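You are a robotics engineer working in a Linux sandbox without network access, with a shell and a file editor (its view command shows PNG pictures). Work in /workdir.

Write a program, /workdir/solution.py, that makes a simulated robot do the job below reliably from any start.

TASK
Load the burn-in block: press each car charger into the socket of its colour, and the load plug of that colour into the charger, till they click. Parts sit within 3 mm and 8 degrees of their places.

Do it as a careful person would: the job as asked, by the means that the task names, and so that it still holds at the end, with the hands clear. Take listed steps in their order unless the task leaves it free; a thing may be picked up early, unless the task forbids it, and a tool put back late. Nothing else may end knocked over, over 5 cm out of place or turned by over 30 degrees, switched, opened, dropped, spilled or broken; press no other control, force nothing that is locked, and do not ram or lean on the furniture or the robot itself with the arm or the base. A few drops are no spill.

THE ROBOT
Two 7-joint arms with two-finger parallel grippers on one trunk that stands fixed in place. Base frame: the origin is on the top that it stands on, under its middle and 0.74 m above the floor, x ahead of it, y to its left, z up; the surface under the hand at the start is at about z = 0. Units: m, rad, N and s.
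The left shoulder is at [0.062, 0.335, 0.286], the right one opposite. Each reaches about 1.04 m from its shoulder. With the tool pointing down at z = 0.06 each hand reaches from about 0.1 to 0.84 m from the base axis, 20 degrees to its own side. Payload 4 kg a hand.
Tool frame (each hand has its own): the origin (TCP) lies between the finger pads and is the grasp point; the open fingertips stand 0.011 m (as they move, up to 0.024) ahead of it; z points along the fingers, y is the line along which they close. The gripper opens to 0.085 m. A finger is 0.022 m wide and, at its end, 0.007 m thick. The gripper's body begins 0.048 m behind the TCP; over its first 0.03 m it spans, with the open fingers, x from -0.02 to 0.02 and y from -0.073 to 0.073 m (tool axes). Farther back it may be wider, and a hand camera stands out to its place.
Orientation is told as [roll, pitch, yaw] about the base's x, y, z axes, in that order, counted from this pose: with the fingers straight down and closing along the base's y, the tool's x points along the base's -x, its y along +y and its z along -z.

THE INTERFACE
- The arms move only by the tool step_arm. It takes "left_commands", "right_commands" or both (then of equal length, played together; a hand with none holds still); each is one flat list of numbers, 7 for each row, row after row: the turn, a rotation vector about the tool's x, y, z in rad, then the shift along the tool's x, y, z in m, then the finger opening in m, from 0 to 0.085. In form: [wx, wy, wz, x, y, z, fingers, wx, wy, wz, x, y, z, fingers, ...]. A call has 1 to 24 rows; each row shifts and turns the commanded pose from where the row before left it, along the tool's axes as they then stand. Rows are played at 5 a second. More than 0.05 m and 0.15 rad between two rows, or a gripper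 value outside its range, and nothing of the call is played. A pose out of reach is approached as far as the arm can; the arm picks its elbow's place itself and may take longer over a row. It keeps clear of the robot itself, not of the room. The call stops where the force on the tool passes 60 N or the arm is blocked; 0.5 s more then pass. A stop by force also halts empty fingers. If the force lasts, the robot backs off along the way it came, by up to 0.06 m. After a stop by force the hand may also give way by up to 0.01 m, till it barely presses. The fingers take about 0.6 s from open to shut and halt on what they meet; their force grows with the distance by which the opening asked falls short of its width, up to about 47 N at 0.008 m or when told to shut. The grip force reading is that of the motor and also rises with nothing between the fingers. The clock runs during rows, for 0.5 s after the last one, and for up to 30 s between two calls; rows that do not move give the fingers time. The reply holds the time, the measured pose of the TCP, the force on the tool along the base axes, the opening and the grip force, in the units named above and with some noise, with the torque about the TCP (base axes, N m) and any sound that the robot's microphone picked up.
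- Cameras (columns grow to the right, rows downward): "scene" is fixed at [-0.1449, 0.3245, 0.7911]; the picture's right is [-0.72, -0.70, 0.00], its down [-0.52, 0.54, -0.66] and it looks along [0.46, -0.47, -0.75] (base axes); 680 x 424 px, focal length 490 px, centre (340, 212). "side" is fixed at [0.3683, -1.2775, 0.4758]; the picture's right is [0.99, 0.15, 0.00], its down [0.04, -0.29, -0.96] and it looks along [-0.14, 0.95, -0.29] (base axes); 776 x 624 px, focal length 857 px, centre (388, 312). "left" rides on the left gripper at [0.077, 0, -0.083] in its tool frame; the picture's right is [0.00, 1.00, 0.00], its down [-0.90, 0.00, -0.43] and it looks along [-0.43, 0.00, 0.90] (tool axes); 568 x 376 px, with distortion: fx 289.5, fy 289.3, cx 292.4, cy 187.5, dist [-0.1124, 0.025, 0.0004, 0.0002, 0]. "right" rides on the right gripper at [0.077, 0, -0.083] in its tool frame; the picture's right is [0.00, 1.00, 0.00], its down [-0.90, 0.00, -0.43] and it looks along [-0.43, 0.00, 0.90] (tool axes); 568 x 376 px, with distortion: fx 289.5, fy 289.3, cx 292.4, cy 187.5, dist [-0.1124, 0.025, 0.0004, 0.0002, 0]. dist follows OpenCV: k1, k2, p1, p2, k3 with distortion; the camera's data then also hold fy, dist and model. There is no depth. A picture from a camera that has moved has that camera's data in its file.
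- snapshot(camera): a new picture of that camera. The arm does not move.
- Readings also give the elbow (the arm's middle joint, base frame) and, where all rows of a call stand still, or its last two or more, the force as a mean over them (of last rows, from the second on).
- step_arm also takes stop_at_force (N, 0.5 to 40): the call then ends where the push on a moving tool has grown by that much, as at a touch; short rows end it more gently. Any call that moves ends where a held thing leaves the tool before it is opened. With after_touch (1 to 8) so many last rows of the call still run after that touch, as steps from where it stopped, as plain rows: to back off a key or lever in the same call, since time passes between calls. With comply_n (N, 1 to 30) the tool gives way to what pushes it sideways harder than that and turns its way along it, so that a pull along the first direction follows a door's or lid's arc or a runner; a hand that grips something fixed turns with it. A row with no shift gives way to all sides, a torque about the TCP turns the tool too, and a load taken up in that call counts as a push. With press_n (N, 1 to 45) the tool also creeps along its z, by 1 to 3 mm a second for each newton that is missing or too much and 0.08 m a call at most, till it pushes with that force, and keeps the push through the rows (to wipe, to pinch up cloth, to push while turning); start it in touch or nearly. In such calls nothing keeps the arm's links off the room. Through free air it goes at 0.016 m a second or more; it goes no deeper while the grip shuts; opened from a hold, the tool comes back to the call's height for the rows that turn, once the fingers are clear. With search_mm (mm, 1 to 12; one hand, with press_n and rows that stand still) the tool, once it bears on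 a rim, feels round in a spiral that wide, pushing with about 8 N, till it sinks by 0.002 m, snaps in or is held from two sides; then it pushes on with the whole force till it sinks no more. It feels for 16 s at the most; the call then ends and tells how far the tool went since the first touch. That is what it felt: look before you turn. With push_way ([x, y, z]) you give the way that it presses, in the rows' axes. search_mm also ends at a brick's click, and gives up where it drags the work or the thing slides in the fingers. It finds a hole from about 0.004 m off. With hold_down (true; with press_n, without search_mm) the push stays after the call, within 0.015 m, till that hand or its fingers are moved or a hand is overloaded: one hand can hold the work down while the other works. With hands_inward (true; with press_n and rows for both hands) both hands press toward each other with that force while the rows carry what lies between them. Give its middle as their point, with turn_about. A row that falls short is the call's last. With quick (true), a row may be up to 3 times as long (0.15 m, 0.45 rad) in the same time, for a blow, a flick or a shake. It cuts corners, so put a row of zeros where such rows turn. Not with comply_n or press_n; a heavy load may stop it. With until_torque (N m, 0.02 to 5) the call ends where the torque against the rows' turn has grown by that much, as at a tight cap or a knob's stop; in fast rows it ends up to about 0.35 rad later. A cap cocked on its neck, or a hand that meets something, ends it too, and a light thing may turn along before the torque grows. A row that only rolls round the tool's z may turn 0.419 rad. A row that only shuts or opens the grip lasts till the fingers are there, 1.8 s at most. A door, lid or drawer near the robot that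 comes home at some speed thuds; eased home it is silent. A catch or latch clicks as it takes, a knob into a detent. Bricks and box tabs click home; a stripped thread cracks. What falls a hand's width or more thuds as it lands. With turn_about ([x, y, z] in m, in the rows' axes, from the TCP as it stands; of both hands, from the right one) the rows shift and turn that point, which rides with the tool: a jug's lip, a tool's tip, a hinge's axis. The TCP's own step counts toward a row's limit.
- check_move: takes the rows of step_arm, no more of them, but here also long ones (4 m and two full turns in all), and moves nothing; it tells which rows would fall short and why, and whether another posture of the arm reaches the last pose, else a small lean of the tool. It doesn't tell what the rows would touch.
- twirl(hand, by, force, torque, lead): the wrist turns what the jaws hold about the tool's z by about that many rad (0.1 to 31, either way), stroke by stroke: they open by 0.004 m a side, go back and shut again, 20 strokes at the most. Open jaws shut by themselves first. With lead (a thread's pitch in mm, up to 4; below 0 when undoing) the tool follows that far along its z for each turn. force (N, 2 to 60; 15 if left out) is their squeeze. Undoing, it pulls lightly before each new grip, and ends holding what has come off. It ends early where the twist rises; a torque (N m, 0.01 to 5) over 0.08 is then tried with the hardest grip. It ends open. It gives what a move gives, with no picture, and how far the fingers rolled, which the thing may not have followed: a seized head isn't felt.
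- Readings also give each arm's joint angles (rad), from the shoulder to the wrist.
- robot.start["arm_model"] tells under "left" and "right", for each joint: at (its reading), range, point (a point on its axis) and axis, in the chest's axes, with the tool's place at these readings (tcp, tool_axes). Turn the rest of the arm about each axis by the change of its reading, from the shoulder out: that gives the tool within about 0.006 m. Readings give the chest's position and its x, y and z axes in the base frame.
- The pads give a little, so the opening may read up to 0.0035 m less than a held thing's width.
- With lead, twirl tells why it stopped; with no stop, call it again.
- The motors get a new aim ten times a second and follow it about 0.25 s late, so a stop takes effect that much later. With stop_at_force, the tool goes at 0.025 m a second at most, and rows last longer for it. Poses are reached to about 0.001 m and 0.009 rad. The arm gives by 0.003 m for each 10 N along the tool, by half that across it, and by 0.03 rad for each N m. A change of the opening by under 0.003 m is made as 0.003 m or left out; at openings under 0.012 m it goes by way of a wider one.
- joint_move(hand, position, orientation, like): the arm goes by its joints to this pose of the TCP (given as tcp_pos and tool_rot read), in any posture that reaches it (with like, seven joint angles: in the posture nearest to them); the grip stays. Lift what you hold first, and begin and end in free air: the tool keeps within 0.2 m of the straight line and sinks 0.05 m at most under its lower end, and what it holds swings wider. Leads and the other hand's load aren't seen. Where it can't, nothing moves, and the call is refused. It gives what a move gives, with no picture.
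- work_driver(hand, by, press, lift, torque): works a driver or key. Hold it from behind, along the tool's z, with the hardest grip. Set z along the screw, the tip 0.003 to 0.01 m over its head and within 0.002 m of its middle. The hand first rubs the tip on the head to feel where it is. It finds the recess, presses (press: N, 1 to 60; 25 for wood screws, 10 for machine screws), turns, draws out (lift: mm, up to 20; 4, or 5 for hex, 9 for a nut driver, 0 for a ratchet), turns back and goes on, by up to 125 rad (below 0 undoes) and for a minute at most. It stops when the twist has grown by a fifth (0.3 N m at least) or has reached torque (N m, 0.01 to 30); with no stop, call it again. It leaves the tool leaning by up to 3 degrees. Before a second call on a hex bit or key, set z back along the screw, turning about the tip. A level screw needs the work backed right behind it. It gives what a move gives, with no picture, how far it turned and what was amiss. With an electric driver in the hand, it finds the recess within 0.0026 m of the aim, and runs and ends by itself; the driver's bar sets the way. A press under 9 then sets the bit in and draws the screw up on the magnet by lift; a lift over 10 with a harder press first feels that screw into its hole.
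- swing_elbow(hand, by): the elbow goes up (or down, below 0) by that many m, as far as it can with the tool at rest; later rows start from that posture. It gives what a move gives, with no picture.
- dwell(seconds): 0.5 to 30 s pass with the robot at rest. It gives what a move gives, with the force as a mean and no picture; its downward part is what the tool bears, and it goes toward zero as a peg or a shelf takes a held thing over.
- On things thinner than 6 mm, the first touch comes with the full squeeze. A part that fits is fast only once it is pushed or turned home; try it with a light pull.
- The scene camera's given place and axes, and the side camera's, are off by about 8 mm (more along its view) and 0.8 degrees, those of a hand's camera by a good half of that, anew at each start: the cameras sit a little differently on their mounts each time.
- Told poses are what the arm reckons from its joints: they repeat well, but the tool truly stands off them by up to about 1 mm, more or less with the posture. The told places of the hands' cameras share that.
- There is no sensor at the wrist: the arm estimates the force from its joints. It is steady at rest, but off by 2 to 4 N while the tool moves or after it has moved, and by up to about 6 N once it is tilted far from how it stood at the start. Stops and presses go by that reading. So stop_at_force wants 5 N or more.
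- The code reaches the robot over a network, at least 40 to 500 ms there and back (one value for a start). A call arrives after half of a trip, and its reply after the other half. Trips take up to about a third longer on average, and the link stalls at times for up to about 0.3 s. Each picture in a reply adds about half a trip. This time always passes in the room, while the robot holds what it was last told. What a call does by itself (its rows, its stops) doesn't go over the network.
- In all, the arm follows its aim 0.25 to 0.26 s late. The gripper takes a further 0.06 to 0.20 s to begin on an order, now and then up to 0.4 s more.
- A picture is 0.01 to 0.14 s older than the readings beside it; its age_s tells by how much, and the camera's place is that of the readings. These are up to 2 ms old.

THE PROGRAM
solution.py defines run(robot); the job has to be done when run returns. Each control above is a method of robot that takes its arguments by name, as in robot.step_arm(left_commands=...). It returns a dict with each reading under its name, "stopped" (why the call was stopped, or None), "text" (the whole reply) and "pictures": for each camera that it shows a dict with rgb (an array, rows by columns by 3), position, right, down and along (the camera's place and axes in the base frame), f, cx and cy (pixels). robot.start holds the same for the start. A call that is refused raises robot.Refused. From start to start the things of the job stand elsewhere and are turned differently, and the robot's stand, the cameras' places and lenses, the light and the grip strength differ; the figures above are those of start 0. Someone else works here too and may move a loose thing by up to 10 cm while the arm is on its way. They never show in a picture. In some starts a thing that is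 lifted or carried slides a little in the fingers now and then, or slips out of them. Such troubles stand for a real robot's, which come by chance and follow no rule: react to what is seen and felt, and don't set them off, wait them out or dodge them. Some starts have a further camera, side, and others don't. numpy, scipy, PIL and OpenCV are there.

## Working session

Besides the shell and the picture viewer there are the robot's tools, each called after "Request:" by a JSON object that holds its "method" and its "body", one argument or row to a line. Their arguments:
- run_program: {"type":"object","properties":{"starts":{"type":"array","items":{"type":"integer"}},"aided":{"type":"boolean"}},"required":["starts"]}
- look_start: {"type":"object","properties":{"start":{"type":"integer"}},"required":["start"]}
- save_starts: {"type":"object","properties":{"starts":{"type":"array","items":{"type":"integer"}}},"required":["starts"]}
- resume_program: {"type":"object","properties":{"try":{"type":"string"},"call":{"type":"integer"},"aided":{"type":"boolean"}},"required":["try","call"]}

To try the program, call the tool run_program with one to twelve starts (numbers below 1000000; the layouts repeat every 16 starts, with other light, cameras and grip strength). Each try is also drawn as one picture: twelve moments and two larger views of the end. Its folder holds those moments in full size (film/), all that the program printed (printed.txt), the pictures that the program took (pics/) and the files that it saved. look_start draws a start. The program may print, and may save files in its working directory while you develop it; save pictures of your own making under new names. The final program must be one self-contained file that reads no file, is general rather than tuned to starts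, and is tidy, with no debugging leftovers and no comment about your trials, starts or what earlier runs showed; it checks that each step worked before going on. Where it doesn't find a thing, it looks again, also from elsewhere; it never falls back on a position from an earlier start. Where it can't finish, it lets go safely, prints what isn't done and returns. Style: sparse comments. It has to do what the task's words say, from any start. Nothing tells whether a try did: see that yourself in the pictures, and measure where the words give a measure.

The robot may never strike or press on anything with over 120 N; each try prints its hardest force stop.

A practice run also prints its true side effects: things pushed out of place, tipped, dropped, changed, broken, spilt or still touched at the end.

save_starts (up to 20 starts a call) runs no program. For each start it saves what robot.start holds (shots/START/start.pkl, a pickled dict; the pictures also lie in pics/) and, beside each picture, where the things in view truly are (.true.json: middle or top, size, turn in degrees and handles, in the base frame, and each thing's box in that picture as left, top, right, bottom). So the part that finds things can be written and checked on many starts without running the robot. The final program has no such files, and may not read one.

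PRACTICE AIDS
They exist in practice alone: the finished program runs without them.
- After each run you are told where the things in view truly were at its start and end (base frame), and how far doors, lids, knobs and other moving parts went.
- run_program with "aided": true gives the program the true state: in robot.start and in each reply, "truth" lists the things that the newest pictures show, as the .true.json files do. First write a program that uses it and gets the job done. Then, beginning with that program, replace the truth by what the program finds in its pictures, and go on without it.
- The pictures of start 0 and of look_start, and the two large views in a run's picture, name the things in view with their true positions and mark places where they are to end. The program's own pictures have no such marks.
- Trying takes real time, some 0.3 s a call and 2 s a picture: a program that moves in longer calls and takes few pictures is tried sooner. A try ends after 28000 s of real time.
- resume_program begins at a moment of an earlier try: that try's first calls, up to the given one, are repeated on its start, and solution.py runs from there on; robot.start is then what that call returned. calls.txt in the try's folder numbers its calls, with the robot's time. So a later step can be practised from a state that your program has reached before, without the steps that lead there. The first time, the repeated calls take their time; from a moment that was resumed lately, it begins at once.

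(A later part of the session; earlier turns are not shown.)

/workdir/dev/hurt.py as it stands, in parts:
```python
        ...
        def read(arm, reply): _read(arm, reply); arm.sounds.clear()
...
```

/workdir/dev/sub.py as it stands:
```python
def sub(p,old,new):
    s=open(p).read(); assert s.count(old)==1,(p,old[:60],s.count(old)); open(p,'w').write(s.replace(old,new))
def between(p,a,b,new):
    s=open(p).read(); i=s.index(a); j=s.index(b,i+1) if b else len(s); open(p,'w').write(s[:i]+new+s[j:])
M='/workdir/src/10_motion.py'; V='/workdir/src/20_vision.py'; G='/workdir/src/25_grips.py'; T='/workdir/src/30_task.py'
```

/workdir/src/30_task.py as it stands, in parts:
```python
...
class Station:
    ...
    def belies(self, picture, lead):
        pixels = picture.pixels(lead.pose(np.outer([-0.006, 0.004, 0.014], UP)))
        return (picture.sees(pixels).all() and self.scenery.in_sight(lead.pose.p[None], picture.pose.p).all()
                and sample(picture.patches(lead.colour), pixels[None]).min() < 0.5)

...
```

```bash
cd /workdir && cat src/30_task.py | sed -n 1,330p
```

```text
# ---------------------------------------------------------------- the work station

RESTING_Z, HOME_Z = 0.072, {CHARGER: 0.055, PLUG: 0.0975}
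PARKED = {"left": ((0.12, 0.72, 0.27), 0.5, 0), "right": ((0.15, -0.7, 0.27), np.pi, 0)}
SWEEP = [((0.38, -0.2, 0.27), np.pi, 0), ((0.4, -0.4, 0.27), np.pi, 0), ((0.38, 0.05, 0.27), np.pi, 0),
         ((0.35, -0.1, 0.27), 0, 0.4), ((0.35, -0.35, 0.27), 0, 0.4), ((0.38, 0.25, 0.27), np.pi, 0)]
SURVEY = [((0.08, -0.22, 0.2), np.pi, -0.1), ((0.02, 0, 0.2), np.pi, -0.2), ((0.06, 0.2, 0.2), np.pi, 0.1),
          ((0.05, 0, 0.16), np.pi / 2, 0.3), ((0.03, -0.2, 0.2), 0, 0.5), ((0.02, 0, 0.2), 0, 0.5),
          ((0, 0.22, 0.2), 0, 0.5)]
FURTHER = [((0.14, 0.15, 0.24), np.pi, 0.3), ((0.14, -0.15, 0.24), np.pi, 0.3), ((-0.02, 0.15, 0.22), np.pi, -0.2),
           ((-0.02, 0.3, 0.24), np.pi, -0.1), ((-0.02, -0.3, 0.22), np.pi, -0.3), ((0.05, 0, 0.16), -np.pi / 2, 0.3)]


def tool_at(position, yaw, pitch):
    return Pose(np.array(position, float), turn(UP, yaw) @ turn((0, 1, 0), pitch) @ TOOL_DOWN)


@dataclass
class Held:
    shape: Shape
    colour: str
    grip: Grip


class Station:
    """What is known of the bench, and how to learn more of it."""

    def __init__(self, robot):
        self.robot = robot
        self.right, self.left = Arm(robot, "right"), Arm(robot, "left")
        self.arm = self.right
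        self.block = self.scenery = self.held = self.lost_at = None
        self.leads, self.grips_tried = [], collections.defaultdict(list)
        self.fixed, self.sockets, self.seated = {}, {}, {}
        self.clicked = set()

    def update(self, without=None):
        """Gives the arms their obstacles: the room, the other arm when parked, and all parts but one."""
        # At a glance, the sockets and their lettering can pass for parts.
        parts = [lead for lead in best_apart(self.leads) if lead.merit > 0.55 and (lead.sure or lead.pose.p[2] < BLOCK_Z)]
        parts += [Sighting(*key, pose, 1.0) for key, pose in self.seated.items()]
        solids = [solid for part in parts if not (without and part.near(without, 0.03))
                  for solid in part.shape.solids(part.pose)]
        for arm, fixed in self.fixed.items():
            arm.obstacles = Obstacles(fixed + solids)

    def snapshot(self):
        return Picture(self.robot.snapshot(camera=self.arm.name)["pictures"][self.arm.name], self.arm)

    def belies(self, picture, lead):
        pixels = picture.pixels(lead.pose(np.outer([-0.006, 0.004, 0.014], UP)))
        return (picture.sees(pixels).all() and self.scenery.in_sight(lead.pose.p[None], picture.pose.p).all()
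                and sample(picture.patches(lead.colour), pixels[None]).min() < 0.5)

    def note(self, picture):
        """Drops the leads that this picture belies and adds those that it shows."""
        def loose(lead):
            return all((np.abs(pose.inv()(lead.pose.p)) > [0.015, 0.015, shape.length / 2]).any()
                       for (shape, _), pose in self.seated.items())

        new = [s for colour in COLOURS for s in sightings(picture, colour, self.scenery) if loose(s)]
        self.leads = best_apart([lead for lead in self.leads if not self.belies(picture, lead)] + new, by_shape=True)
        self.update()
        return new

    def forget(self, part):
        self.leads = [lead for lead in self.leads if not lead.near(part, 0.03)]

    def lookouts(self, places, origin):
        for place in places:
            with contextlib.suppress(Setback):
                self.arm.go(origin @ tool_at(*place))
                yield self.snapshot()

    def prepare(self):
        """Parks the left arm, finds the block, calibrates the camera on it and notes where the parts lie."""
        right, left = self.right, self.left
        stand = stand_solids() + [right.pedestal(), left.pedestal()]
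        for arm in (right, left):
            arm.slide(Pose(np.array([min(arm.pose.p[0], 0.42), arm.pose.p[1], 0.26]), arm.pose.R), step=0.04)
        left.obstacles = Obstacles(unseen_solids() + stand + right.solids(right.q))
        left.go(tool_at(*PARKED["left"]))
        left.parked = left.q
        right.obstacles = Obstacles(unseen_solids() + stand + left.solids(left.parked))
        right.parked = right.posture(tool_at(*PARKED["right"]))[1]

        pictures, rings = [], []
        for picture in self.lookouts(SWEEP, Pose(np.zeros(3))):
            pictures.append(picture)
            rings += [(picture, *ring) for ring in rings_in(picture).items()]
            if socket_row(rings):
                break
        else:
            raise Setback("the burn-in block was not found")
        block, places = socket_row(rings)
        right.obstacles = Obstacles(fixture_solids(block) + room_solids(block) + stand + left.solids(left.parked))
        for picture in self.lookouts(SURVEY, block):
            pictures.append(picture)
            rings += [(picture, *ring) for ring in rings_in(picture).items()]
        self.block = block = calibrate(right, rings, block, places)
        self.sockets = {colour: block @ Pose(np.array([0, y, 0])) @ spun(np.pi / 2) for colour, y in places.items()}
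        self.scenery = Scenery(block, room_solids(block) + stand)
        for arm, other in ((right, left), (left, right)):
            self.fixed[arm] = fixture_solids(block) + room_solids(block) + stand + other.solids(other.parked)
        for picture in pictures:
            self.note(picture)

    def park(self):
        self.arm.travel(self.arm.chain.forward(self.arm.parked)[0], self.arm.parked)

    def work_with(self, arm):
        if arm is not self.arm:
            self.park()
            self.arm = arm

    def view(self, target, earlier=(), distance=0.18, slant=0.5, along=UP):
        """Takes a picture of `target` at about that slant, from a direction like `along` and unlike earlier ones."""
        self.work_with(self.right)
        arm, options = self.arm, []
        for yaw, pitch, roll in itertools.product(np.arange(12) * np.pi / 6, (0.45, 0.15, -0.15, -0.45, 0.75),
                                                  (0, 0.4, -0.4)):
            R = turn(UP, yaw) @ turn((0, 1, 0), pitch) @ turn((1, 0, 0), roll) @ TOOL_DOWN
            camera = arm.camera_pose(Pose(np.zeros(3), R))
            swing = Rotation.from_matrix(R @ arm.pose.R.T).magnitude()
            for side, height in itertools.product((0, 0.4, -0.4), (-0.15, -0.35, 0.05)):
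                ray = camera.R @ unit([side, height, 1])
                cost = 3 * abs(np.arccos(-ray[2]) - slant) + 0.4 * abs(side) + abs(height + 0.15) + 0.4 * swing
                cost += 2 * (1 - abs(ray @ along))
                cost += sum(30 * max(0.0, ray @ unit(target - picture.pose.p) - 0.8) for picture in earlier)
                options += [(cost + 15 * further, Pose(target - ray * (distance + further) - camera.p, R), ray)
                            for further in (0.0, 0.08)]
        good = []
        for cost, pose, ray in sorted(options, key=lambda option: option[0]):
            line = target - np.outer(np.linspace(0.04, distance, 15), ray)
            choice = arm.obstacles.gap(line) > 0.01 and arm.hand_gap(pose, WIDE_OPEN) > 0.02 and arm.posture(pose)
            if choice:
                good.append((cost + 0.4 * choice[0], pose, choice[1]))
            if len(good) == 12:
                break
        if not good:
            raise Setback("there is no place to look from")
        arm.travel(*min(good, key=lambda option: option[0])[1:])
        if arm.opening < WIDE_OPEN:
            arm.fingers(WIDE_OPEN)
        return self.snapshot()

    def neighbours(self, part):
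        return [lead for lead in best_apart(self.leads) if lead.colour != part.colour and lead.merit > 0.5
                and np.linalg.norm(lead.pose.p - part.pose.p) < 0.06]

    def believe(self, part):
        self.forget(part)
        self.leads = [part] + [lead for lead in self.leads
                               if lead.merit > part.merit or np.linalg.norm(lead.pose.p - part.pose.p) > 0.012]

    def study(self, lead):
        """Looks closely at a lead till it is plain what lies there and how; gives that, or None."""
        pictures, part = [], lead
        for slant in (0.5, 0.6, 0.7):
            guess = part if part.merit > 0.35 else lead
            self.believe(guess)
            self.update()
            face = UP if guess.shape.round else guess.pose.R[:, 1]
            pictures.append(self.view(guess.pose.p, pictures, slant=slant, along=face))
            self.forget(guess)
            here = [s for s in self.note(pictures[-1]) if s.near(lead, 0.035)]
            sets = [pictures] if len(pictures) < 3 else [pictures[1:], pictures[::2]]
            part = max((examine(views, s, self.scenery, bool(self.neighbours(s)))
                        for s in here + [guess] for views in sets), key=merit_of)
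            trace("study", self, (part, len(pictures)))
            if (part.sure or len(pictures) == 3) and part.merit > (0.75 if len(pictures) == 1 else 0.6):
                for other in self.neighbours(part) if len(pictures) > 1 else ():
                    other = examine(pictures[-2:], other, self.scenery, True)
                    if other.merit > 0.6:
                        self.believe(other)
                self.believe(part)
                return part
            if part.merit < 0.35 and len(pictures) > 1 and not here:
                break
        self.forget(lead)
        return None

    def search(self):
        """Looks at what is known, at where a part was lost and at the whole bench, giving the merit worth a look."""
        if self.lost_at is not None:
            spot, self.lost_at = np.append(self.lost_at[:2], 0.03), None
            with contextlib.suppress(Setback):
                self.note(self.view(spot, distance=0.27, slant=0.35))
        yield 0.6
        self.work_with(self.right)
        for picture in self.lookouts(SURVEY + FURTHER, self.block):
            self.note(picture)
            yield 0.6
        yield 0.35

    def find(self, shape, colour):
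        ruled_out = []
        for least in self.search():
            for _ in range(4):
                leads = [lead for lead in self.leads if lead.colour == colour and not any(map(lead.near, ruled_out))]
                leads = [lead for lead in leads if lead.shape is shape and lead.merit > least
                         and not any(lead.near(other) and other.merit > lead.merit + 0.25 for other in leads)]
                if not leads:
                    break
                ruled_out.append(max(leads, key=merit_of))
                with contextlib.suppress(Setback):
                    part = self.study(ruled_out[-1])
                    if part and part.shape is shape:
                        return part
        raise Setback("it was not found")

    def home(self, shape, colour):
        return self.sockets[colour].shifted(HOME_Z[shape] * UP)

    def look_at_charger(self, colour):
        """Notes how the charger stands in this socket, with x along its slot; gives that, or None."""
        foot, pictures = self.sockets[colour].p, []
        self.seated.setdefault((CHARGER, colour), self.home(CHARGER, colour).shifted(0.025 * UP))
        self.update()
        for _ in range(2):
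            pictures.append(self.view(foot + 0.095 * UP, pictures, distance=0.15))
            slot, score = find_slot(pictures[-1], foot, (0.085, 0.097, 0.109))
            trace("slot", self, (slot, score, foot))
            if score > 0.7 and np.linalg.norm((slot.p - foot)[:2]) < 0.0035:
                self.seated[CHARGER, colour] = Pose(foot + (slot.p[2] - foot[2] - 0.03) * UP, slot.R)
                break
        else:
            del self.seated[CHARGER, colour]
        self.update()
        return self.seated.get((CHARGER, colour))

    def look_at_plug(self, colour):
        """Notes how the plug stands in this charger; gives that, or None."""
        home, pictures = self.home(PLUG, colour), []
        self.seated[PLUG, colour] = home.shifted(0.005 * UP)
        self.update()
        for _ in range(2):
            pictures.append(self.view(home.p + 0.015 * UP, pictures, distance=0.16, slant=0.8))
            pose, merit = max((fit_pose(pictures, PLUG, colour, home.shifted(z * UP), STANDING, self.scenery)
                               for z in (0.0, 0.006)), key=lambda fit: fit[1])
            _, bare = match_slot(pictures[-1], self.home(CHARGER, colour)((0, 0, 0.03)))
            trace("plug", self, (pose, merit, home, bare))
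            if merit > max(0.35, bare - 0.28) and -0.005 < pose.p[2] - home.p[2] < 0.011:
                self.seated[PLUG, colour] = pose
                break
        else:
            del self.seated[PLUG, colour]
        self.update()
        return self.seated.get((PLUG, colour))


class Planner(Station):
    """Chooses grips and places."""

    def ways_in(self, shape, colour, grip):
        """Poses of the part in its socket that this grip allows, each with the cost and joints of its approach."""
        arm, socket = self.right, self.sockets[colour]
        if shape is PLUG:
            slot = self.seated.get((CHARGER, colour), socket)
            skew = wrap(angle_about(UP, socket.R[:, 0], slot.R[:, 0]), np.pi)
            skew -= np.clip(skew / 2, -0.02, 0.02)
            home, yaws = self.home(PLUG, colour), (skew, skew + np.pi)
        else:
            home, yaws = socket.shifted(RESTING_Z * UP), np.arange(12) * np.pi / 6
        for yaw in yaws:
            tool = home @ spun(yaw) @ grip.tool
            if arm.hand_gap(tool, grip.width + 0.012, loaded=False) > 0.003 and arm.body_gap(tool) > 0.015:
                choice = arm.posture(tool.shifted(HOVER * UP), tool, tool.shifted(-0.015 * UP))
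                if choice:
                    yield choice[0] + 3 * abs(tool.R[:, 2] @ self.block.R[:, 1]), tool, choice[1]

    def plan_pick(self, arm, part, ceiling=np.inf, direct_only=False):
        """The best reach for a part that costs less than `ceiling`, with its grip; or None."""
        best = None
        for cost, hold, R, direct in sorted(stances(part), key=lambda stance: stance[0]):
            if cost + 0.4 > ceiling:
                break
            if arm is not self.right if direct else direct_only:
                continue
            span = hold.width if hold.shunned is None else np.ptp(part.shape.points[:, 0])
            found = roomiest(arm, R, *seats(part, hold, R, direct), hold.width, span, part.pose(part.shape.points))
            for reach in postures(arm, found) if found and cost + found.cost < ceiling else ():
                reach.cost += cost + sum(1.5 for tool in self.grips_tried[part.shape, part.colour]
                                         if np.trace(tool.R.T @ reach.tool.R) > 2.8
                                         and np.linalg.norm(tool.p - reach.tool.p) < 0.02)
                grip = Grip(part.pose.inv() @ reach.tool, hold.width, direct)
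                onward = self.ways_in(part.shape, part.colour, grip) if direct else rests(part.shape, grip)
                if reach.cost < ceiling and any(onward):
                    best, ceiling = (reach, grip), reach.cost
        return best

    def plan_lay(self):
        """A free place on the mat for the held part, if can be one from which it can go straight to its socket."""
        arm, shape, grip, options = self.arm, self.held.shape, self.held.grip, []
        others = [lead.pose.p for lead in self.leads if lead.merit > 0.55]
        for heading, rest in itertools.product(np.arange(12) * np.pi / 6, rests(shape, grip)):
            pose = spun(heading) @ rest
            tool = pose @ grip.tool
            awkward = 0.3 * Rotation.from_matrix(tool.R @ arm.pose.R.T).magnitude() + 3 * abs(tool.R[2, 1])
            awkward += tool.R[2, 2] + (0.0 if shape.round else abs(pose.R[2, 0]))
            for x, y in itertools.product((0.125, 0.16), np.arange(-0.15, 0.16, 0.05)):
                at = self.block((x, y, MAT_Z))
                crowding = max([0.0] + [0.11 - np.linalg.norm(at - p) for p in others])
                options.append((awkward + 40 * crowding + 2 * np.linalg.norm(at - arm.pose.p), pose.shifted(at)))
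        unfit, fallback = set(), None
        for _, pose in sorted(options, key=lambda option: option[0]):
            place, points = tuple(np.round([*pose.p, *pose.R[:, 2]], 3)), pose(shape.points)
            if place in unfit or arm.obstacles.gap(points + 0.02 * UP) < 0.012:
                continue
            tool, drops = pose @ grip.tool, np.arange(0.0005, 0.009, 0.002)
            found = roomiest(arm, tool.R, tool.p + np.outer(drops, UP), 200 * drops, grip.width, grip.width, points)
            for reach in postures(arm, found, sides=(1,)) if found else ():
                laid = Sighting(shape, self.held.colour, pose, 1.0, flat=True, sure=True)
                if self.plan_pick(self.right, laid, ceiling=1.7 + 0.04 * len(unfit), direct_only=True):
                    return reach, laid
                unfit.add(place)
                fallback = fallback or (reach, laid)
            if len(unfit) > 40:
                break
        if not fallback:
            raise Setback("there is no free place to lay it")
        return fallback

    def plan_from_above(self, standing, home, depth, width, spins):
        """Tool poses that meet the back of a standing part, turn it by one of `spins` and press it home."""
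        arm, options = self.right, []
        for yaw, lean, spin in itertools.product(np.arange(12) * np.pi / 6, (0, 0.25, -0.25, 0.5, -0.5), spins):
            R = tool_at((0, 0, 0), yaw, lean).R
```

```bash
cd /workdir && cat src/30_task.py | sed -n 331,640p
```

```text
            tip, edge = fingertip(width) * R[:, 2], -0.011 * np.sign(R[2, 0].round(3)) * R[:, 0]
            contact = tip + (0.7 * edge * UP if width else edge)
            options.append((2 * abs(lean) + abs(spin), Pose(-depth * UP - contact, R), spin))
        best = None
        for cost, tool, spin in sorted(options, key=lambda option: option[0]):
            if best and cost > best[0]:
                break
            turning = [Pose(standing, home.R) @ spun(-spin * share) @ tool for share in (1, 0.66, 0.33, 0)]
            pressed = home @ tool
            if min(arm.hand_gap(pose, width + 0.014) for pose in turning + [pressed]) > 0.003:
                choice = arm.posture(turning[0].shifted(0.04 * UP), *turning, pressed.shifted(-0.012 * UP))
                if choice and (not best or cost + 0.3 * choice[0] < best[0]):
                    best = cost + 0.3 * choice[0], turning, pressed, choice[1]
        if not best:
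            raise Setback("its socket can't be reached from above")
        return best[1:]


class Loader(Planner):
    """Makes the moves."""

    def descend(self, tool, way=UP, force=10):
        """Comes in a straight line to `tool`, gently over the last stretch; tells whether it got there."""
        arm = self.arm
        if arm.slide(tool.shifted(0.025 * way), step=0.015, stop_at_force=15):
            arm.slide(tool, step=0.005, stop_at_force=force)
        return (arm.pose.p - tool.p) @ way < 0.0025

    def withdraw(self, way=UP):
        self.arm.slide(self.arm.aim.shifted(HOVER * way), step=0.015)

    def shut_on(self, tool, width, way=UP):
        arm = self.arm
        if self.descend(tool, way):
            arm.settle(tool)
            arm.fingers(0.0)
            if abs(arm.width - width) < 0.0035:
                return
            arm.fingers(max(arm.width, width) + 0.01)
        self.withdraw(way)
        raise Setback("the grip missed")

    def let_go(self, way=UP, spare=0.012):
        """Eases off, opens the fingers a little and takes the hand away."""
        arm = self.arm
        arm.slide(arm.pose, rows=2)
        arm.fingers(arm.width + spare)
        self.held, arm.load = None, np.empty((0, 3))
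        self.withdraw(way)
        self.update()

    def pick(self, part, laid):
        self.update(without=part)
        arm = self.right
        plan = (laid and self.plan_pick(arm, part, direct_only=True)) or self.plan_pick(arm, part)
        helped = self.plan_pick(self.left, part, ceiling=plan[0].cost - 2.0 if plan else np.inf)
        if helped:
            arm, plan = self.left, helped
        if not plan:
            raise Setback("there is no way to grip it")
        reach, grip = plan
        trace("plan", self, (part, arm, reach, grip))
        self.update()
        self.work_with(arm)
        arm.travel(reach.hover, reach.joints)
        arm.fingers(reach.opening)
        self.grips_tried[part.shape, part.colour].append(reach.tool)

        picture = self.snapshot()
        pose, merit = fit_pose([picture], part.shape, part.colour, part.pose, FLAT, self.scenery)
        moved = np.abs(pose(part.shape.points) - part.pose(part.shape.points)).max()
        trace("check", self, (merit, moved))
        if moved > (0.006 if arm is self.right else 0.012) if merit > 0.55 else self.belies(picture, part):
            self.forget(part)
            self.lost_at = part.pose.p
            if arm is self.right:
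                self.note(picture)
            raise Setback("it is no longer where it was")
        if arm is self.left or merit < 0.55:
            pose = part.pose
        self.shut_on(pose @ grip.tool, grip.width, reach.way)

        # The pads have squared the part up and centred it between them.
        inside, planned = arm.pose.inv() @ pose, grip.tool.inv()
        in_hand = Pose(inside.p * [1, 0, 1] + planned.p * [0, 1, 0], planned.R)
        self.held = Held(part.shape, part.colour, Grip(in_hand.inv(), arm.width, grip.direct))
        arm.load = in_hand(part.shape.points)
        self.forget(part)
        self.update()
        trace("gripped", self, None)
        self.withdraw(reach.way)
        self.check_hold()

    def check_hold(self):
        if abs(self.arm.width - self.held.grip.width) > 0.003:
            raise Setback("it slipped in the fingers")

    def lay_down(self):
        reach, laid = self.plan_lay()
        self.arm.travel(reach.hover, reach.joints)
        self.descend(reach.tool, reach.way, force=7)
        self.leads.append(laid)
        self.let_go(reach.way, reach.opening - self.held.grip.width)

    def check_pivot(self):
        """Sees whether the held charger has swung far nose down between the pads."""
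        arm, held = self.arm, self.held
        picture, pads = self.snapshot(), arm.pose @ Pose(np.array([0, 0, fingertip(arm.width) - 0.008]))
        pose = arm.pose @ held.grip.tool.inv()
        axis = unit(np.cross(arm.pose.R[:, 2], pose.R[:, 2]))

        def fit(angle):
            R = turn(axis, angle)
            start = Pose(pads.p + R @ (pose.p - pads.p), R @ pose.R)
            freedom = np.append(np.full(3, 0.002), 0.003 + 0.1 * np.abs(axis))
            return fit_pose([picture], CHARGER, held.colour, start, freedom, self.scenery, (0.005, 0.003, 0.002))

        (_, at_rest), (found, merit) = fit(0.0), max(map(fit, np.arange(0, 1.1, 0.25)), key=lambda fit: fit[1])
        angle = angle_about(axis, pose.R[:, 2], found.R[:, 2])
        trace("pivot", self, (at_rest, merit, angle))
        if angle > 0.45 and merit > max(0.45, at_rest + 0.2):
            held.grip.tool = found.inv() @ arm.pose
            arm.load = held.grip.tool.inv()(CHARGER.points)
            raise Setback("it swung round in the fingers")

    def fetch(self, shape, colour):
        """Brings the part over its socket, laying it down for a better grip if need be; gives the tool's goal."""
        for turns in range(3):
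            self.pick(self.find(shape, colour), laid=turns > 0)
            if self.held.grip.direct:
                break
            self.lay_down()
        else:
            raise Setback("no grip on it suits")
        way = min(self.ways_in(shape, colour, self.held.grip), key=lambda way: way[0], default=None)
        if not way:
            raise Setback("its socket can't be reached")
        _, tool, joints = way
        self.arm.travel(tool.shifted(HOVER * UP), joints)
        self.check_hold()
        trace("hover", self, None)
        if shape is CHARGER:
            self.check_pivot()
        return tool

    def press(self, key, home_z, light=False):
        """Pushes straight down, giving way sideways, till the part clicks. A light push grows once it has entered."""
        arm, idle = self.arm, self.arm.force * [1, 1, 0]
        arm.sounds.clear()
        while not arm.sounds and arm.pose.p[2] > home_z - 0.007 and arm.aim.p[2] > home_z - 0.03:
            spare = (23 if light and arm.pose.p[2] > home_z + 0.005 else 55) - arm.force[2]
            sideways = (arm.force - idle) * [1, 1, 0]
            step = 0.0001 * (sideways - sideways.clip(-3, 3)) - min(0.003, 0.00025 * spare) * UP
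            if spare < 3 or np.linalg.norm(sideways) > 12 or not arm.slide(arm.aim.shifted(step), rows=2):
                break
            trace("press", self, home_z)
        if any("snap" in sound or "click" in sound for sound in arm.sounds):
            self.clicked.add(key)
        trace("pressed", self, key in self.clicked)

    def push_home(self, shape, colour):
        """Presses a part that stands in its place with the tips of the shut fingers."""
        arm, standing, back = self.arm, self.seated[shape, colour], shape.length / 2 * UP
        self.update(without=Sighting(shape, colour, standing, 1.0))
        turning, pressed, joints = self.plan_from_above(standing.p + back, self.home(shape, colour).shifted(back),
                                                        0.0, 0.0, [0.0])
        self.update()
        arm.travel(turning[0].shifted(0.04 * UP), joints)
        arm.fingers(0.0)
        self.descend(turning[0].shifted(0.003 * UP))
        self.press((shape, colour), pressed.p[2])
        arm.slide(arm.pose.shifted(HOVER * UP), step=0.015)

    def drop_in_charger(self, colour):
        tool = self.fetch(CHARGER, colour)
        arm = self.arm
        arm.slide(tool.shifted(0.036 * UP), step=0.015, stop_at_force=12)
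        arm.settle(tool.shifted(0.036 * UP))
        arm.slide(arm.aim.shifted(-0.038 * UP), step=0.005, stop_at_force=12)
        trace("dropped", self, tool)
        self.check_hold()
        if arm.pose.p[2] > tool.p[2] + 0.008:
            raise Setback("it did not enter its socket")
        self.let_go()

    def turn_and_press_charger(self, colour):
        """Takes the resting charger from above, turns its slot along the row and presses it home."""
        arm, seen, home = self.arm, self.seated[CHARGER, colour], self.home(CHARGER, colour)
        back, twist = 0.03 * UP, wrap(angle_about(UP, seen.R[:, 0], home.R[:, 0]), np.pi)
        self.update(without=Sighting(CHARGER, colour, seen, 1.0))
        turning, pressed, joints = self.plan_from_above(seen.p + back, home.shifted(back), 0.014, 0.026,
                                                        [twist, twist - np.copysign(np.pi, twist)])
        self.update()
        arm.travel(turning[0].shifted(0.04 * UP), joints)
        arm.fingers(0.04)
        self.shut_on(turning[0], 0.026)
        for tool in turning[1:]:
            arm.slide(tool)
        slot, score = match_slot(self.snapshot(), seen.p + back)
        twist = wrap(angle_about(UP, slot.R[:, 0], home.R[:, 0]), np.pi)
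        trace("turned", self, (score, twist))
        if score > 0.7 and abs(twist) > 0.1:
            self.let_go()
            raise Setback("it did not turn with the fingers")
        self.press((CHARGER, colour), pressed.p[2])
        self.let_go()

    def push_in_plug(self, colour):
        """Feels for the slot with light pushes, to either side if need be, and presses home where it sinks most."""
        tool = self.fetch(PLUG, colour)
        arm, across, heights = self.arm, self.sockets[colour].R[:, 1], {}

        def push(miss, light):
            above = tool.shifted(0.014 * UP + miss * across)
            arm.slide(above, step=0.015, stop_at_force=15)
            arm.settle(above)
            trace("above", self, above)
            self.press((PLUG, colour), tool.p[2], light)
            self.check_hold()
            heights[miss] = arm.pose.p[2] - tool.p[2]
            if (PLUG, colour) in self.clicked or heights[miss] < 0.003:
                self.let_go()
                return True
            arm.slide(arm.pose.shifted((above.p[2] - arm.pose.p[2]) * UP))
            return False

        for miss in (0.0, -0.0022, 0.0022, -0.0044, 0.0044):
            if push(miss, light=True):
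                return
            if max(heights.values()) > min(heights.values()) + 0.0009:
                break
        if not push(min(heights, key=lambda miss: heights[miss] + 0.15 * abs(miss)), light=False):
            raise Setback("it did not enter the slot")

    def is_home(self, shape, colour):
        return self.seated[shape, colour].p[2] < self.home(shape, colour).p[2] + (0.007 if shape is CHARGER else 0.003)

    def load(self, shape, colour, again):
        """Puts one part in its place and sees that it is home."""
        look, put_in = ((self.look_at_charger, self.drop_in_charger) if shape is CHARGER
                        else (self.look_at_plug, self.push_in_plug))
        key = shape, colour
        if not (again and look(colour)):
            self.clicked.discard(key)
            put_in(colour)
            if not look(colour):
                raise Setback("it is not in its place")
        if shape is CHARGER and key not in self.clicked:
            self.turn_and_press_charger(colour)
            if not look(colour):
                raise Setback("it is not in its place")
        if not (key in self.clicked and self.is_home(*key)):
            self.push_home(*key)
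            if not (look(colour) and self.is_home(*key)):
                raise Setback("it did not click home")
        self.seated[key] = Pose(self.home(*key).p, self.seated[key].R)
        self.lost_at = None

    def recover(self):
        """Leaves the hand empty and in free air."""
        arm = self.arm
        for _ in range(3):
            with contextlib.suppress(Setback):
                arm.slide(arm.pose, rows=2)
                if self.held and arm.width < 0.006:
                    self.held, arm.load, self.lost_at = None, np.empty((0, 3)), arm.pose.p
                self.update()
                if arm.hand_gap(arm.pose) < 0.015:
                    self.withdraw()
                if self.held:
                    self.lay_down()
                return
        self.lost_at = arm.pose.p
        self.descend(arm.pose.shifted(-arm.pose.p[2] * UP), force=7)
        self.let_go()

    def load_all(self, steps):
        """Works through the steps, striking off those that are done; what fails is tried again later."""
        tried = set()
        for shape, colour in itertools.product((CHARGER, CHARGER, PLUG, PLUG, CHARGER, PLUG), COLOURS):
            for _ in range(3):
                if (shape, colour) not in steps or (shape is PLUG and (CHARGER, colour) in steps):
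                    break
                try:
                    self.load(shape, colour, (shape, colour) in tried)
                    steps.remove((shape, colour))
                except Exception as setback:
                    print(f"Retrying the {colour} {shape.name}: {setback}")
                    self.recover()
                tried.add((shape, colour))


def run(robot):
    loader = Loader(robot)
    steps = list(itertools.product((CHARGER, PLUG), COLOURS))
    try:
        loader.prepare()
        trace("prepared", loader, None)
        loader.load_all(steps)
        loader.park()
    except Exception as setback:
        print(f"Stopped: {setback}")
    for shape, colour in steps:
        print(f"Not done: the {colour} {shape.name}.")
```

```bash
cd /workdir && python - <<'E'
exec(open('/workdir/dev/sub.py').read())
sub(T,'''        if moved > (0.006 if arm is self.right else 0.012) if merit > 0.55 else self.belies(picture, part):
''','''        leeway = 0.006 if arm is self.right else 0.012
        gone = moved > leeway if merit > 0.55 else self.belies(picture, part)
        if gone:
''')
E
./build.sh dev/trace.py dev/hurt.py && rm -rf /tmp/src_v4 && cp -r src /tmp/src_v4; cat src/20_vision.py
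```

```text
# ---------------------------------------------------------------- pictures

class Picture:
    """A hand camera's picture, freed of distortion."""
    MARGIN = 24

    def __init__(self, data, arm):
        self.arm, self.tool = arm, arm.pose
        self.told = Pose(np.array(data["position"], float), frame(data["along"], data["down"]))
        self.focal = np.array([data["f"], data.get("fy", data["f"])], float)
        self.centre = np.array([data["cx"], data["cy"]], float) + self.MARGIN
        height, width = data["rgb"].shape[:2]
        self.size = np.array([width, height]) + 2 * self.MARGIN
        lens, pinhole = ([[self.focal[0], 0, c[0]], [0, self.focal[1], c[1]], [0, 0, 1]]
                         for c in (self.centre - self.MARGIN, self.centre))
        u, v = cv2.initUndistortRectifyMap(np.array(lens), np.array(data.get("dist", [0.0] * 5), float), None,
                                           np.array(pinhole), tuple(self.size.tolist()), cv2.CV_32FC1)
        rgb = cv2.GaussianBlur(np.asarray(data["rgb"], np.float32), (0, 0), 0.6)
        self.rgb = cv2.remap(rgb, u, v, cv2.INTER_CUBIC, borderMode=cv2.BORDER_REPLICATE).clip(1, 255)
        self.blind = (u < 1) | (v < 1) | (u > width - 2) | (v > height - 2)
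        self.maps = {}
        for finger in np.split(finger_points(arm.width), 2):
            self.blind |= self.shadow(self.tool(finger), 6)

    @property
    def pose(self):
        return self.told @ self.arm.mount

    def pixels(self, points):
        local = self.pose.inv()(points)
        return local[..., :2] / np.maximum(local[..., 2:], 1e-3) * self.focal + self.centre

    def rays(self, pixels):
        flat = (np.asarray(pixels, float) - self.centre) / self.focal
        return unit(np.concatenate([flat, np.ones_like(flat[..., :1])], -1)) @ self.pose.R.T

    def on_level(self, pixels, z):
        rays, eye = self.rays(pixels), self.pose.p
        return eye + rays * (z - eye[2]) / np.minimum(rays[..., 2:], -0.05)

    def shadow(self, points, grow=0):
        """The pixels that the hull of these points covers."""
        mask = np.zeros(self.size[::-1], np.uint8)
        hull = cv2.convexHull(np.int32(np.round(self.pixels(points).clip(-5000, 5000))))
        cv2.fillConvexPoly(mask, hull, 1)
        return cv2.polylines(mask, [hull], True, 1, 2 * grow + 1) > 0

    def sees(self, pixels):
        u, v = np.moveaxis(np.clip(np.round(pixels), 0, self.size - 1).astype(int), -1, 0)
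        return ~self.blind[v, u]

    def likeness(self, colour):
        """How much each pixel looks like that colour, whatever its shading; 1 is a fair threshold."""
        if colour not in self.maps:
            r, g, b = cv2.split(self.rgb)
            low, top = np.minimum(np.minimum(r, g), b), np.maximum(np.maximum(r, g), b) + 10
            if colour == "red":
                value = (r - g - np.abs(g - b) / 2) / top / 0.25
            elif colour == "yellow":
                value = (np.minimum(r, g) - b - np.maximum(g - r, 0)) / top / 0.3
            elif colour == "blue":
                value = (b - np.maximum(r, g)) / top / 0.3
            elif colour == "light":
                value = np.log(low) / 3
            else:
                bright = np.minimum(top / np.median(top[~self.blind]), 1.0)
                value = (low / top * (0.5 + 0.5 * bright) - 0.4) / 0.35
            self.maps[colour] = value
        return self.maps[colour]

    def disc(self, radius):
        size = int(radius * self.focal[0] / self.pose.p[2] + 0.5) * 2 + 1
        return cv2.getStructuringElement(cv2.MORPH_ELLIPSE, (size, size))

    def patches(self, colour):
        """The likeness with print and highlights filled in."""
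        if (colour, "filled") not in self.maps:
            gap = self.disc(0.0015 if colour in ("white", "light") else 0.003)
            self.maps[colour, "filled"] = cv2.morphologyEx(self.likeness(colour), cv2.MORPH_CLOSE, gap)
        return self.maps[colour, "filled"]


def sample(image, pixels):
    return cv2.remap(image, np.float32(pixels), None, cv2.INTER_LINEAR, borderMode=cv2.BORDER_REPLICATE)


def fit_circle(points):
    middle = points[:, :2].mean(0)
    flat = points[:, :2] - middle
    fit = np.linalg.lstsq(np.column_stack([2 * flat, np.ones(len(flat))]), (flat ** 2).sum(1), rcond=None)[0]
    radii = np.linalg.norm(flat - fit[:2], axis=1)
    return middle + fit[:2], radii.mean(), radii.std()


def rings_in(picture):
    """The socket rings in view, as colour and outline."""
    found = {}
    for colour in COLOURS:
        value = picture.rgb.min(2) / 150 if colour == "white" else picture.likeness(colour)
        for level in (1.0, 1.25, 1.5, 0.8):
            outlines, tree = cv2.findContours(np.uint8((value > level) & ~picture.blind), cv2.RETR_CCOMP,
                                              cv2.CHAIN_APPROX_NONE)
            for i, outline in enumerate(outlines):
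                if tree[0, i, 2] < 0 or len(outline) < 40:
                    continue
                _, radius, spread = fit_circle(picture.on_level(outline[:, 0], RING_Z))
                if abs(radius - SOCKET_RADIUS) < 0.003 and spread < found.get(colour, (0.0008,))[0]:
                    found[colour] = spread, outline[:, 0]
    return {colour: outline for colour, (_, outline) in found.items()}


def ring_centre(picture, outline, z=RING_Z):
    return fit_circle(picture.on_level(outline, z))[0]


def socket_row(rings):
    """The block's rough pose and each colour's place along it, if these rings make a row of four."""
    centres = {colour: ring_centre(picture, outline) for picture, colour, outline in rings}
    if len(centres) < len(COLOURS):
        return None
    order = sorted(centres, key=lambda colour: centres[colour][1])
    points = np.array([centres[colour] for colour in order])
    places = SOCKET_PITCH * (np.arange(4) - 1.5)
    way = unit(points[-1] - points[0])
    if np.abs(points - points.mean(0) - np.outer(places, way)).max() > 0.012:
        return None
    return Pose(np.append(points.mean(0), 0.0), frame(UP, np.append(way, 0.0))), dict(zip(order, places))


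def calibrate(arm, rings, block, places):
    """Finds the camera's true seat on the hand together with the block's pose."""
    def moved(x):
        return block.nudged([x[6], x[7], x[8], 0, 0, x[9]])

    def errors(x):
        arm.mount = Pose(np.zeros(3)).nudged(x[:6])
        off = [ring_centre(picture, outline, RING_Z + x[8]) - moved(x)((0, places[colour], 0))[:2]
               for picture, colour, outline in rings if colour != "white"]
        return np.concatenate([np.ravel(off) / 0.0005, x[:3] / 0.004, x[3:6] / 0.008, [x[8] / 0.0004]])

    x = least_squares(errors, np.zeros(10), loss="soft_l1", x_scale=0.001).x
    if np.median(np.abs(errors(x))) > 2:
        raise Setback("the views of the sockets don't agree")
    return moved(x)


def match_slot(picture, top):
    """The slot in a charger's face near `top`, as its pose and how well it shows."""
    steps = np.arange(-56, 57) * 0.00025
    pixels = picture.pixels(top + lattice(steps, steps, [0.0])).reshape(len(steps), len(steps), 2)
    patch = sample(picture.rgb.max(2), pixels)
    x, y = np.meshgrid(steps[20:-20], steps[20:-20], indexing="ij")
    within = np.float32(np.hypot(x, y) < 0.009)

    def match(angle):
        along, across = x * np.cos(angle) + y * np.sin(angle), y * np.cos(angle) - x * np.sin(angle)
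        bright = np.clip(np.maximum(np.abs(along) - 0.0062, np.abs(across) - 0.0025) / 0.001 + 0.5, 0, 1)
        scores = np.nan_to_num(cv2.matchTemplate(patch, np.float32(bright), cv2.TM_CCOEFF_NORMED, mask=within))
        i, j = np.unravel_index(scores.argmax(), scores.shape)
        return scores[i, j], angle, np.array([i - 20, j - 20, 0]) * 0.00025

    def sharpness(angle):
        strip = Pose(top + shift, turn(UP, angle))(lattice(steps[30:-30:2], steps[38:-38], [0.0]))
        return (np.diff(sample(picture.rgb, picture.pixels(strip).reshape(27, 37, 2)).mean(0), axis=0) ** 2).sum()

    _, rough, shift = max(map(match, np.radians(np.arange(0, 180, 10))), key=lambda m: m[0])
    score, angle, shift = match(max(rough + np.radians(np.arange(-10, 10.1, 0.5)), key=sharpness))
    return Pose(top + shift, turn(UP, angle)), score


def find_slot(picture, foot, heights):
    """The slot of the charger that stands over `foot`, at whatever height its face is."""
    slot, _ = max((match_slot(picture, foot + z * UP) for z in heights), key=lambda match: match[1])
    eye = picture.pose.p
    ray = slot.p - eye
    height = eye[2] + ray[2] * ((foot - eye)[:2] @ ray[:2]) / (ray[:2] @ ray[:2])
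    return match_slot(picture, np.append(foot[:2], np.clip(height, slot.p[2] - 0.012, slot.p[2] + 0.012)))


# ---------------------------------------------------------------- the parts

def lathe(*profile):
    angles = np.linspace(0, 2 * np.pi, 24, endpoint=False)
    return np.array([(r * np.cos(a), r * np.sin(a), z) for z, r in profile for a in angles]) / 1000


@dataclass(eq=False)
class Shape:
    """A part's form about its middle: z points from its tip to its back, x along its width."""
    name: str
    pieces: list
    coloured: int
    round: bool
    length: float
    slope: float
    bare: float

    @property
    def points(self):
        return np.vstack(self.pieces)

    def resting(self, at, R, level):
        return Pose(np.array([at[0], at[1], level - (self.points @ R[2]).min()]), R)

    def lying(self, at, heading, level, roll=0.0):
        """The pose at rest on a level top, with the back toward `heading`."""
        axis = np.array([np.cos(heading), np.sin(heading), self.slope])
        return self.resting(at, frame(axis, UP) @ turn(UP, roll), level)

    def solids(self, pose):
        return [box(pose, piece.min(0), piece.max(0), piece[:, 0].max() if self.round else 0.0)
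                for piece in self.pieces]


CHARGER = Shape("charger", [lathe((30, 13), (8, 13)), lathe((8, 10.3), (-20.5, 10.3), (-28, 5.5))],
                coloured=2, round=True, length=0.06, slope=0.087, bare=0.0)
PLUG = Shape("plug", [lattice((-0.01, 0.01), (-0.006, 0.006), (-0.0125, 0.0215)),
                      lattice((-0.006, 0.006), (-0.00225, 0.00225), (-0.0215, -0.0125))],
             coloured=1, round=False, length=0.043, slope=0.0, bare=-0.007)


def outline(picture, shape, pose, top_only):
    """Points of the coloured body's silhouette, in its own frame, with their outward ways in the picture."""
    hulls, (body, *rest) = [], shape.pieces
    if top_only:
        body = body[(np.sign(body - body.mean(0)) * pose.R[2] > 0.5).any(1)]
    for piece in (body, *rest):
        pixels = picture.pixels(pose(piece))
        order = cv2.convexHull(np.float32(pixels), returnPoints=False)[:, 0]
        sides = np.roll(pixels[order], -1, axis=0) - pixels[order]
        hulls.append((piece[order], pixels[order], sides, unit(sides[:, ::-1] * [1, -1] + 1e-9)))
    points, normals = [], []
    for i, (corners, pixels, sides, outward) in enumerate(hulls[:shape.coloured]):
        run = np.append(0, np.cumsum(np.linalg.norm(sides, axis=1)))
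        steps = np.linspace(0, run[-1], 56, endpoint=False)
        side = np.searchsorted(run, steps, side="right") - 1
        share = ((steps - run[side]) / np.diff(run)[side])[:, None]
        spots = pixels[side] + share * sides[side]
        free = np.ones(len(steps), bool)
        for _, others, _, ways in hulls[:i] + hulls[i + 1:]:
            free &= (spots @ ways.T - (others * ways).sum(1)).max(1) > 0.3
        points.append((corners[side] + share * (np.roll(corners, -1, axis=0) - corners)[side])[free])
        normals.append(outward[side][free])
    return np.vstack(points), np.vstack(normals)


def edges(picture, shape, colour, pose, reach, scenery):
    """For each visible silhouette point: the point, the plane of sight through the nearest edge, and its strength."""
    # The upright faces of a white plug mirror the bench, so only its top stands out.
    top_only = colour == "white" and not shape.round
    points, normals = outline(picture, shape, pose, top_only)
    world, eye = pose(points), picture.pose.p
    pixels = picture.pixels(world)
    seen = picture.sees(pixels) & picture.sees(pixels + 3 * normals)
    if seen.any():
        seen &= scenery.in_sight(world, eye)
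    if seen.sum() < 8:
        return points[:0], points[:0], np.empty(0), 0.0
    points, normals, pixels = points[seen], normals[seen], pixels[seen]
    width = max(2.0, reach * picture.focal[0] / np.linalg.norm(pose.p - eye))
    offsets = np.arange(-np.ceil(width) - 2.5, np.ceil(width) + 2.6, 0.5)
    across = pixels[:, None] + offsets[:, None] * normals[:, None]
    profile = sample(picture.patches("light" if top_only else colour), across).clip(0.0, 2.0)
    fall = (profile[:, :-8] + profile[:, 2:-6] - profile[:, 6:-2] - profile[:, 8:]) / 2
    fall *= np.clip(sample(picture.patches(colour), across[:, :-8]) * 4 - 2.4, 0, 1)
    offsets = offsets[4:-4]
    best = 1 + np.argmax((fall * np.exp(-0.5 * (offsets / width) ** 2))[:, 1:-1], axis=1)
    before, peak, after = (fall[np.arange(len(best)), best + k] for k in (-1, 0, 1))
    fine = np.clip((after - before) / np.maximum(2 * peak - before - after, 1e-6) / 4, -0.5, 0.5)
    found = pixels + (offsets[best] + fine)[:, None] * normals
    planes = unit(np.cross(picture.rays(found), picture.rays(found + normals[:, ::-1] * [1, -1])))
    return points, planes, np.clip(peak / (0.12 if colour == "white" else 0.25) - 0.5, 0, 1), seen.mean()


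def tint(pictures, pose):
    """How much colour shows on a part; glare can make a coloured one look almost white."""
    spots = pose(lattice([-0.004, 0, 0.004], [0], np.linspace(-0.008, 0.016, 7)))[None]
    return max(np.median([sample(picture.likeness(colour), picture.pixels(spots)) for picture in pictures])
               for colour in COLOURS if colour != "white")


def fit_pose(pictures, shape, colour, pose, freedom, scenery, reaches=(0.008, 0.005, 0.003, 0.002)):
    """Draws the silhouette onto the edges; `freedom` is how far shifts and turns may stray. Gives pose and merit."""
    stiffness = np.append(freedom, 0.0001) ** -2
    strayed = np.zeros(7)
    for reach in reaches:
        found = [edges(picture, shape, colour, pose, reach, scenery) for picture in pictures]
        points, planes, strength = (np.concatenate([f[k] for f in found]) for k in range(3))
        if len(points) < 12:
            return pose, 0.0
        eyes = np.concatenate([np.tile(p.pose.p, (len(f[0]), 1)) for p, f in zip(pictures, found)])

        def misses():
            return ((pose(points) - eyes) * planes).sum(1) + strayed[6]

        for _ in range(4):
            weight = strength / (1 + (misses() / (0.3 * reach)) ** 2) / 0.001 ** 2
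            J = np.column_stack([planes, np.cross(points @ pose.R.T, planes), np.ones(len(points))])
            step = -np.linalg.solve(J.T @ (J * weight[:, None]) + np.diag(stiffness),
                                    J.T @ (weight * misses()) + strayed * stiffness)
            strayed += step
            pose = Pose(pose.p + step[:3], turn(step[3:6], 1.0) @ pose.R)
    agreement = np.mean(strength * np.exp(-0.5 * (misses() / 0.001) ** 2))
    if colour == "white":
        agreement *= np.clip((0.55 - tint(pictures, pose)) / 0.3, 0, 1)
    return pose, agreement * min(1.0, max(f[3] for f in found) / 0.8)


FLAT = np.array([0.02, 0.02, 0.00001, 0.0002, 0.0002, 1.0])
LOOSE = np.array([0.02, 0.02, 0.001, 0.04, 0.04, 1.0])
STANDING = np.array([0.0005, 0.0005, 0.01, 0.01, 0.01, 0.03])
FREE = np.array([0.02, 0.02, 0.01, 0.4, 0.4, 1.0])


def blobs(picture, colour):
    """Patches of that colour that are about a part's size, as middle and end pixels."""
    for level in (1.0, 1.2, 1.4, 0.8) if colour == "white" else (1.0, 1.4, 0.8):
        mask = np.uint8((picture.patches(colour) > level) & ~picture.blind)
        mask = cv2.morphologyEx(mask, cv2.MORPH_OPEN, picture.disc(0.0055))
        for patch in cv2.findContours(mask, cv2.RETR_EXTERNAL, cv2.CHAIN_APPROX_SIMPLE)[0]:
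            flat = np.float32(picture.on_level(patch[:, 0], 0.02)[:, :2])
            moments = cv2.moments(flat)
            if 0.00025 < moments["m00"] < 0.003:
                middle = np.array([moments["m10"], moments["m01"], 0.02 * moments["m00"]]) / moments["m00"]
                yield middle, np.arctan2(2 * moments["mu11"], moments["mu20"] - moments["mu02"]) / 2


class Scenery:
    """What stands round the parts: what they can rest on, and what can hide them."""

    def __init__(self, block, others):
        self.block = block
        fixture = fixture_solids(block)
        self.fixture = Obstacles(fixture)
        self.raised = Obstacles(fixture[2:])
        self.tall = Obstacles(fixture[3:] + others)
        self.tops = Obstacles([fixture[0], fixture[1], fixture[3]])

    def in_sight(self, points, eye):
        steps = np.array([0.006, 0.014, 0.024, 0.036, 0.05, 0.07, 0.09, 0.11, 0.135])
        way = points[:, None] + steps[:, None] * unit(eye - points)[:, None]
        near = self.tall.distances(way[len(way) // 2]).min(1) < 0.08
        if not near.any():
            return np.ones(len(points), bool)
        return self.tall.distances(way.reshape(-1, 3), near).min(0).reshape(len(points), -1).min(1) > -0.0005

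    def level(self, at):
        """The height of the bench, mat or block at that spot."""
        heights = self.block.p[2] + np.array([0.0, MAT_Z, BLOCK_Z])
        under = np.diag(self.tops.distances(np.column_stack([np.tile(at[:2], (3, 1)), heights - 0.002]))) < 0
        return heights[under].max() if under.any() else -np.inf

    def on_title(self, at):
        x, y, _ = self.block.inv()(at)
        return abs(x - 0.215) < 0.012 and abs(y - 0.21) < 0.08


@dataclass(eq=False)
class Sighting:
    shape: Shape
    colour: str
    pose: Pose
    merit: float
    flat: bool = False
    sure: bool = False

    def near(self, other, distance=0.025):
        return self.colour == other.colour and np.linalg.norm(self.pose.p - other.pose.p) < distance


def merit_of(sighting):
    return sighting.merit


def guesses(picture, middle, heading, scenery):
    """The ways in which a part could rest so as to show at this patch."""
    ray = unit(middle - picture.pose.p)

    def at(z):
        return middle + ray * (z - middle[2]) / ray[2]

    block = scenery.block
    for level in block.p[2] + np.array([BLOCK_Z, MAT_Z, 0.0]):
        if scenery.level(at(level + 0.008)) >= level:
            for shape, way in itertools.product((CHARGER, PLUG), (heading, heading + np.pi)):
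                pose = shape.lying(at(level + shape.points[:, 1].max()), way, level)
                yield shape, pose.shifted(-0.004 * pose.R[:, 2])
            yield CHARGER, CHARGER.resting(at(level + 0.026), frame(-UP), level)
            for yaw in np.arange(4) * np.pi / 4:
                yield PLUG, PLUG.resting(at(level + 0.017), turn(UP, yaw) @ frame(-UP), level)
            break
    for shape, places, z in ((CHARGER, RINGS, 0.042), (PLUG, HOLDERS, 0.0385)):
        for x, y in places:
            if np.linalg.norm(block((x, y, z + 0.01)) - at(z + 0.01)) < 0.015:
                yield shape, block @ Pose(np.array([x, y, z]), turn(UP, np.pi / 2))


def sightings(picture, colour, scenery):
    """For each patch of that colour, the best reading of it as a charger and as a plug."""
    found, tried = [], []
    for middle, heading in blobs(picture, colour):
        if any(np.linalg.norm(middle - t) < 0.004 for t in tried):
            continue
        tried.append(middle)
        for shape, pose in guesses(picture, middle, heading, scenery):
            pose, merit = fit_pose([picture], shape, colour, pose, LOOSE, scenery)
            if colour == "white" and scenery.on_title(pose.p):
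                merit /= 2
            found.append(Sighting(shape, colour, pose, merit))
    return best_apart(found, by_shape=True)


def best_apart(found, by_shape=False):
    kept = []
    for s in sorted(found, key=merit_of, reverse=True):
        if s.merit > 0.35 and not any(s.near(t) and (s.shape is t.shape or not by_shape) for t in kept):
            kept.append(s)
    return kept


def turned_round(pose, shift):
    return pose @ Pose(np.array([0.0, 0.0, shift]), turn((0, 1, 0), np.pi))


def tab_evidence(picture, pose):
    """Above 0 if the plug's stripes, which lie by its tab, are at the end where this pose has the tab."""
    facing = unit(picture.pose.p - pose.p) @ pose.R[:, 1]
    scores = []
    for way in (pose, turned_round(pose, 0.009)):
        along = np.linspace(-0.011, 0.001, 24, endpoint=False)
        pixels = picture.pixels(way(lattice(np.linspace(-0.0055, 0.0055, 15), [0.006 * np.sign(facing)], along)))
        if not picture.sees(pixels).all():
            return 0.0
        patch = sample(picture.rgb, pixels.reshape(15, 24, 2))
        ripple = np.linalg.norm(np.exp(2j * np.pi * along / 0.003) @ patch.mean(0)) / 24
        lettering = np.linalg.norm(np.diff(patch, 2, axis=0).std((0, 1)))
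        scores.append(np.log((ripple + 0.5) / (lettering + 0.5)))
    return (scores[0] - scores[1]) * abs(facing)


def examine(pictures, guess, scenery, crowded=False):
    """The full pose that explains some close pictures best, starting from a guess."""
    shape, colour = guess.shape, guess.colour
    rolls = (0.0,) if shape.round else (0.0, np.pi / 2)

    def fit(start, freedom):
        return Sighting(shape, colour, *fit_pose(pictures, shape, colour, start, freedom, scenery))

    def facing_right(part, freedom):
        evidence = sum(tab_evidence(picture, part.pose) for picture in pictures) if shape is PLUG else np.inf
        part = fit(turned_round(part.pose, 0.009), freedom) if evidence < 0 else part
        part.sure = abs(evidence) > 1.2
        return part

    ways = [guess.pose] + [turned_round(guess.pose, 0.008)] * shape.round
    starts = [way.nudged([0, 0, 0, pitch, 0, 0]) @ spun(roll)
              for way in ways for pitch in (0.0, 0.45, -0.45) for roll in rolls]
    free = facing_right(max((fit(start, FREE) for start in starts), key=merit_of), FREE)
    free.sure &= len(pictures) > 1
    rival_merit = free.merit
    if len(pictures) > 1 and scenery.tops.gap(free.pose(shape.points)) < -0.006:
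        free.merit *= 0.3
    level = scenery.level(free.pose((0, 0, 0.004)))
    if abs(free.pose.R[2, 2]) > 0.7 or not np.isfinite(level):
        return free

    heading = np.arctan2(free.pose.R[1, 2], free.pose.R[0, 2])
    spot = pictures[-1].on_level(pictures[-1].pixels(free.pose.p), level + 0.009)
    flat, *rivals = sorted((fit(shape.lying(spot, heading, level, roll), FLAT) for roll in rolls),
                           key=merit_of, reverse=True)
    flat = facing_right(flat, FLAT)
    points = flat.pose(shape.points)
    if scenery.fixture.gap(points) < -0.0018:
        return free
    borne = all(scenery.level(flat.pose((0, 0, z))) == level for z in shape.length * np.array([-0.35, 0.45]))
    borne &= not crowded and (level > BLOCK_Z / 2 or scenery.raised.gap(points) > 0.003)
    flat.flat = True
    flat.sure &= len(pictures) > 1 or (borne and all(rival.merit < flat.merit - 0.1 for rival in rivals))
    return flat if flat.merit > rival_merit - (0.22 if borne else 0.07) else free
```

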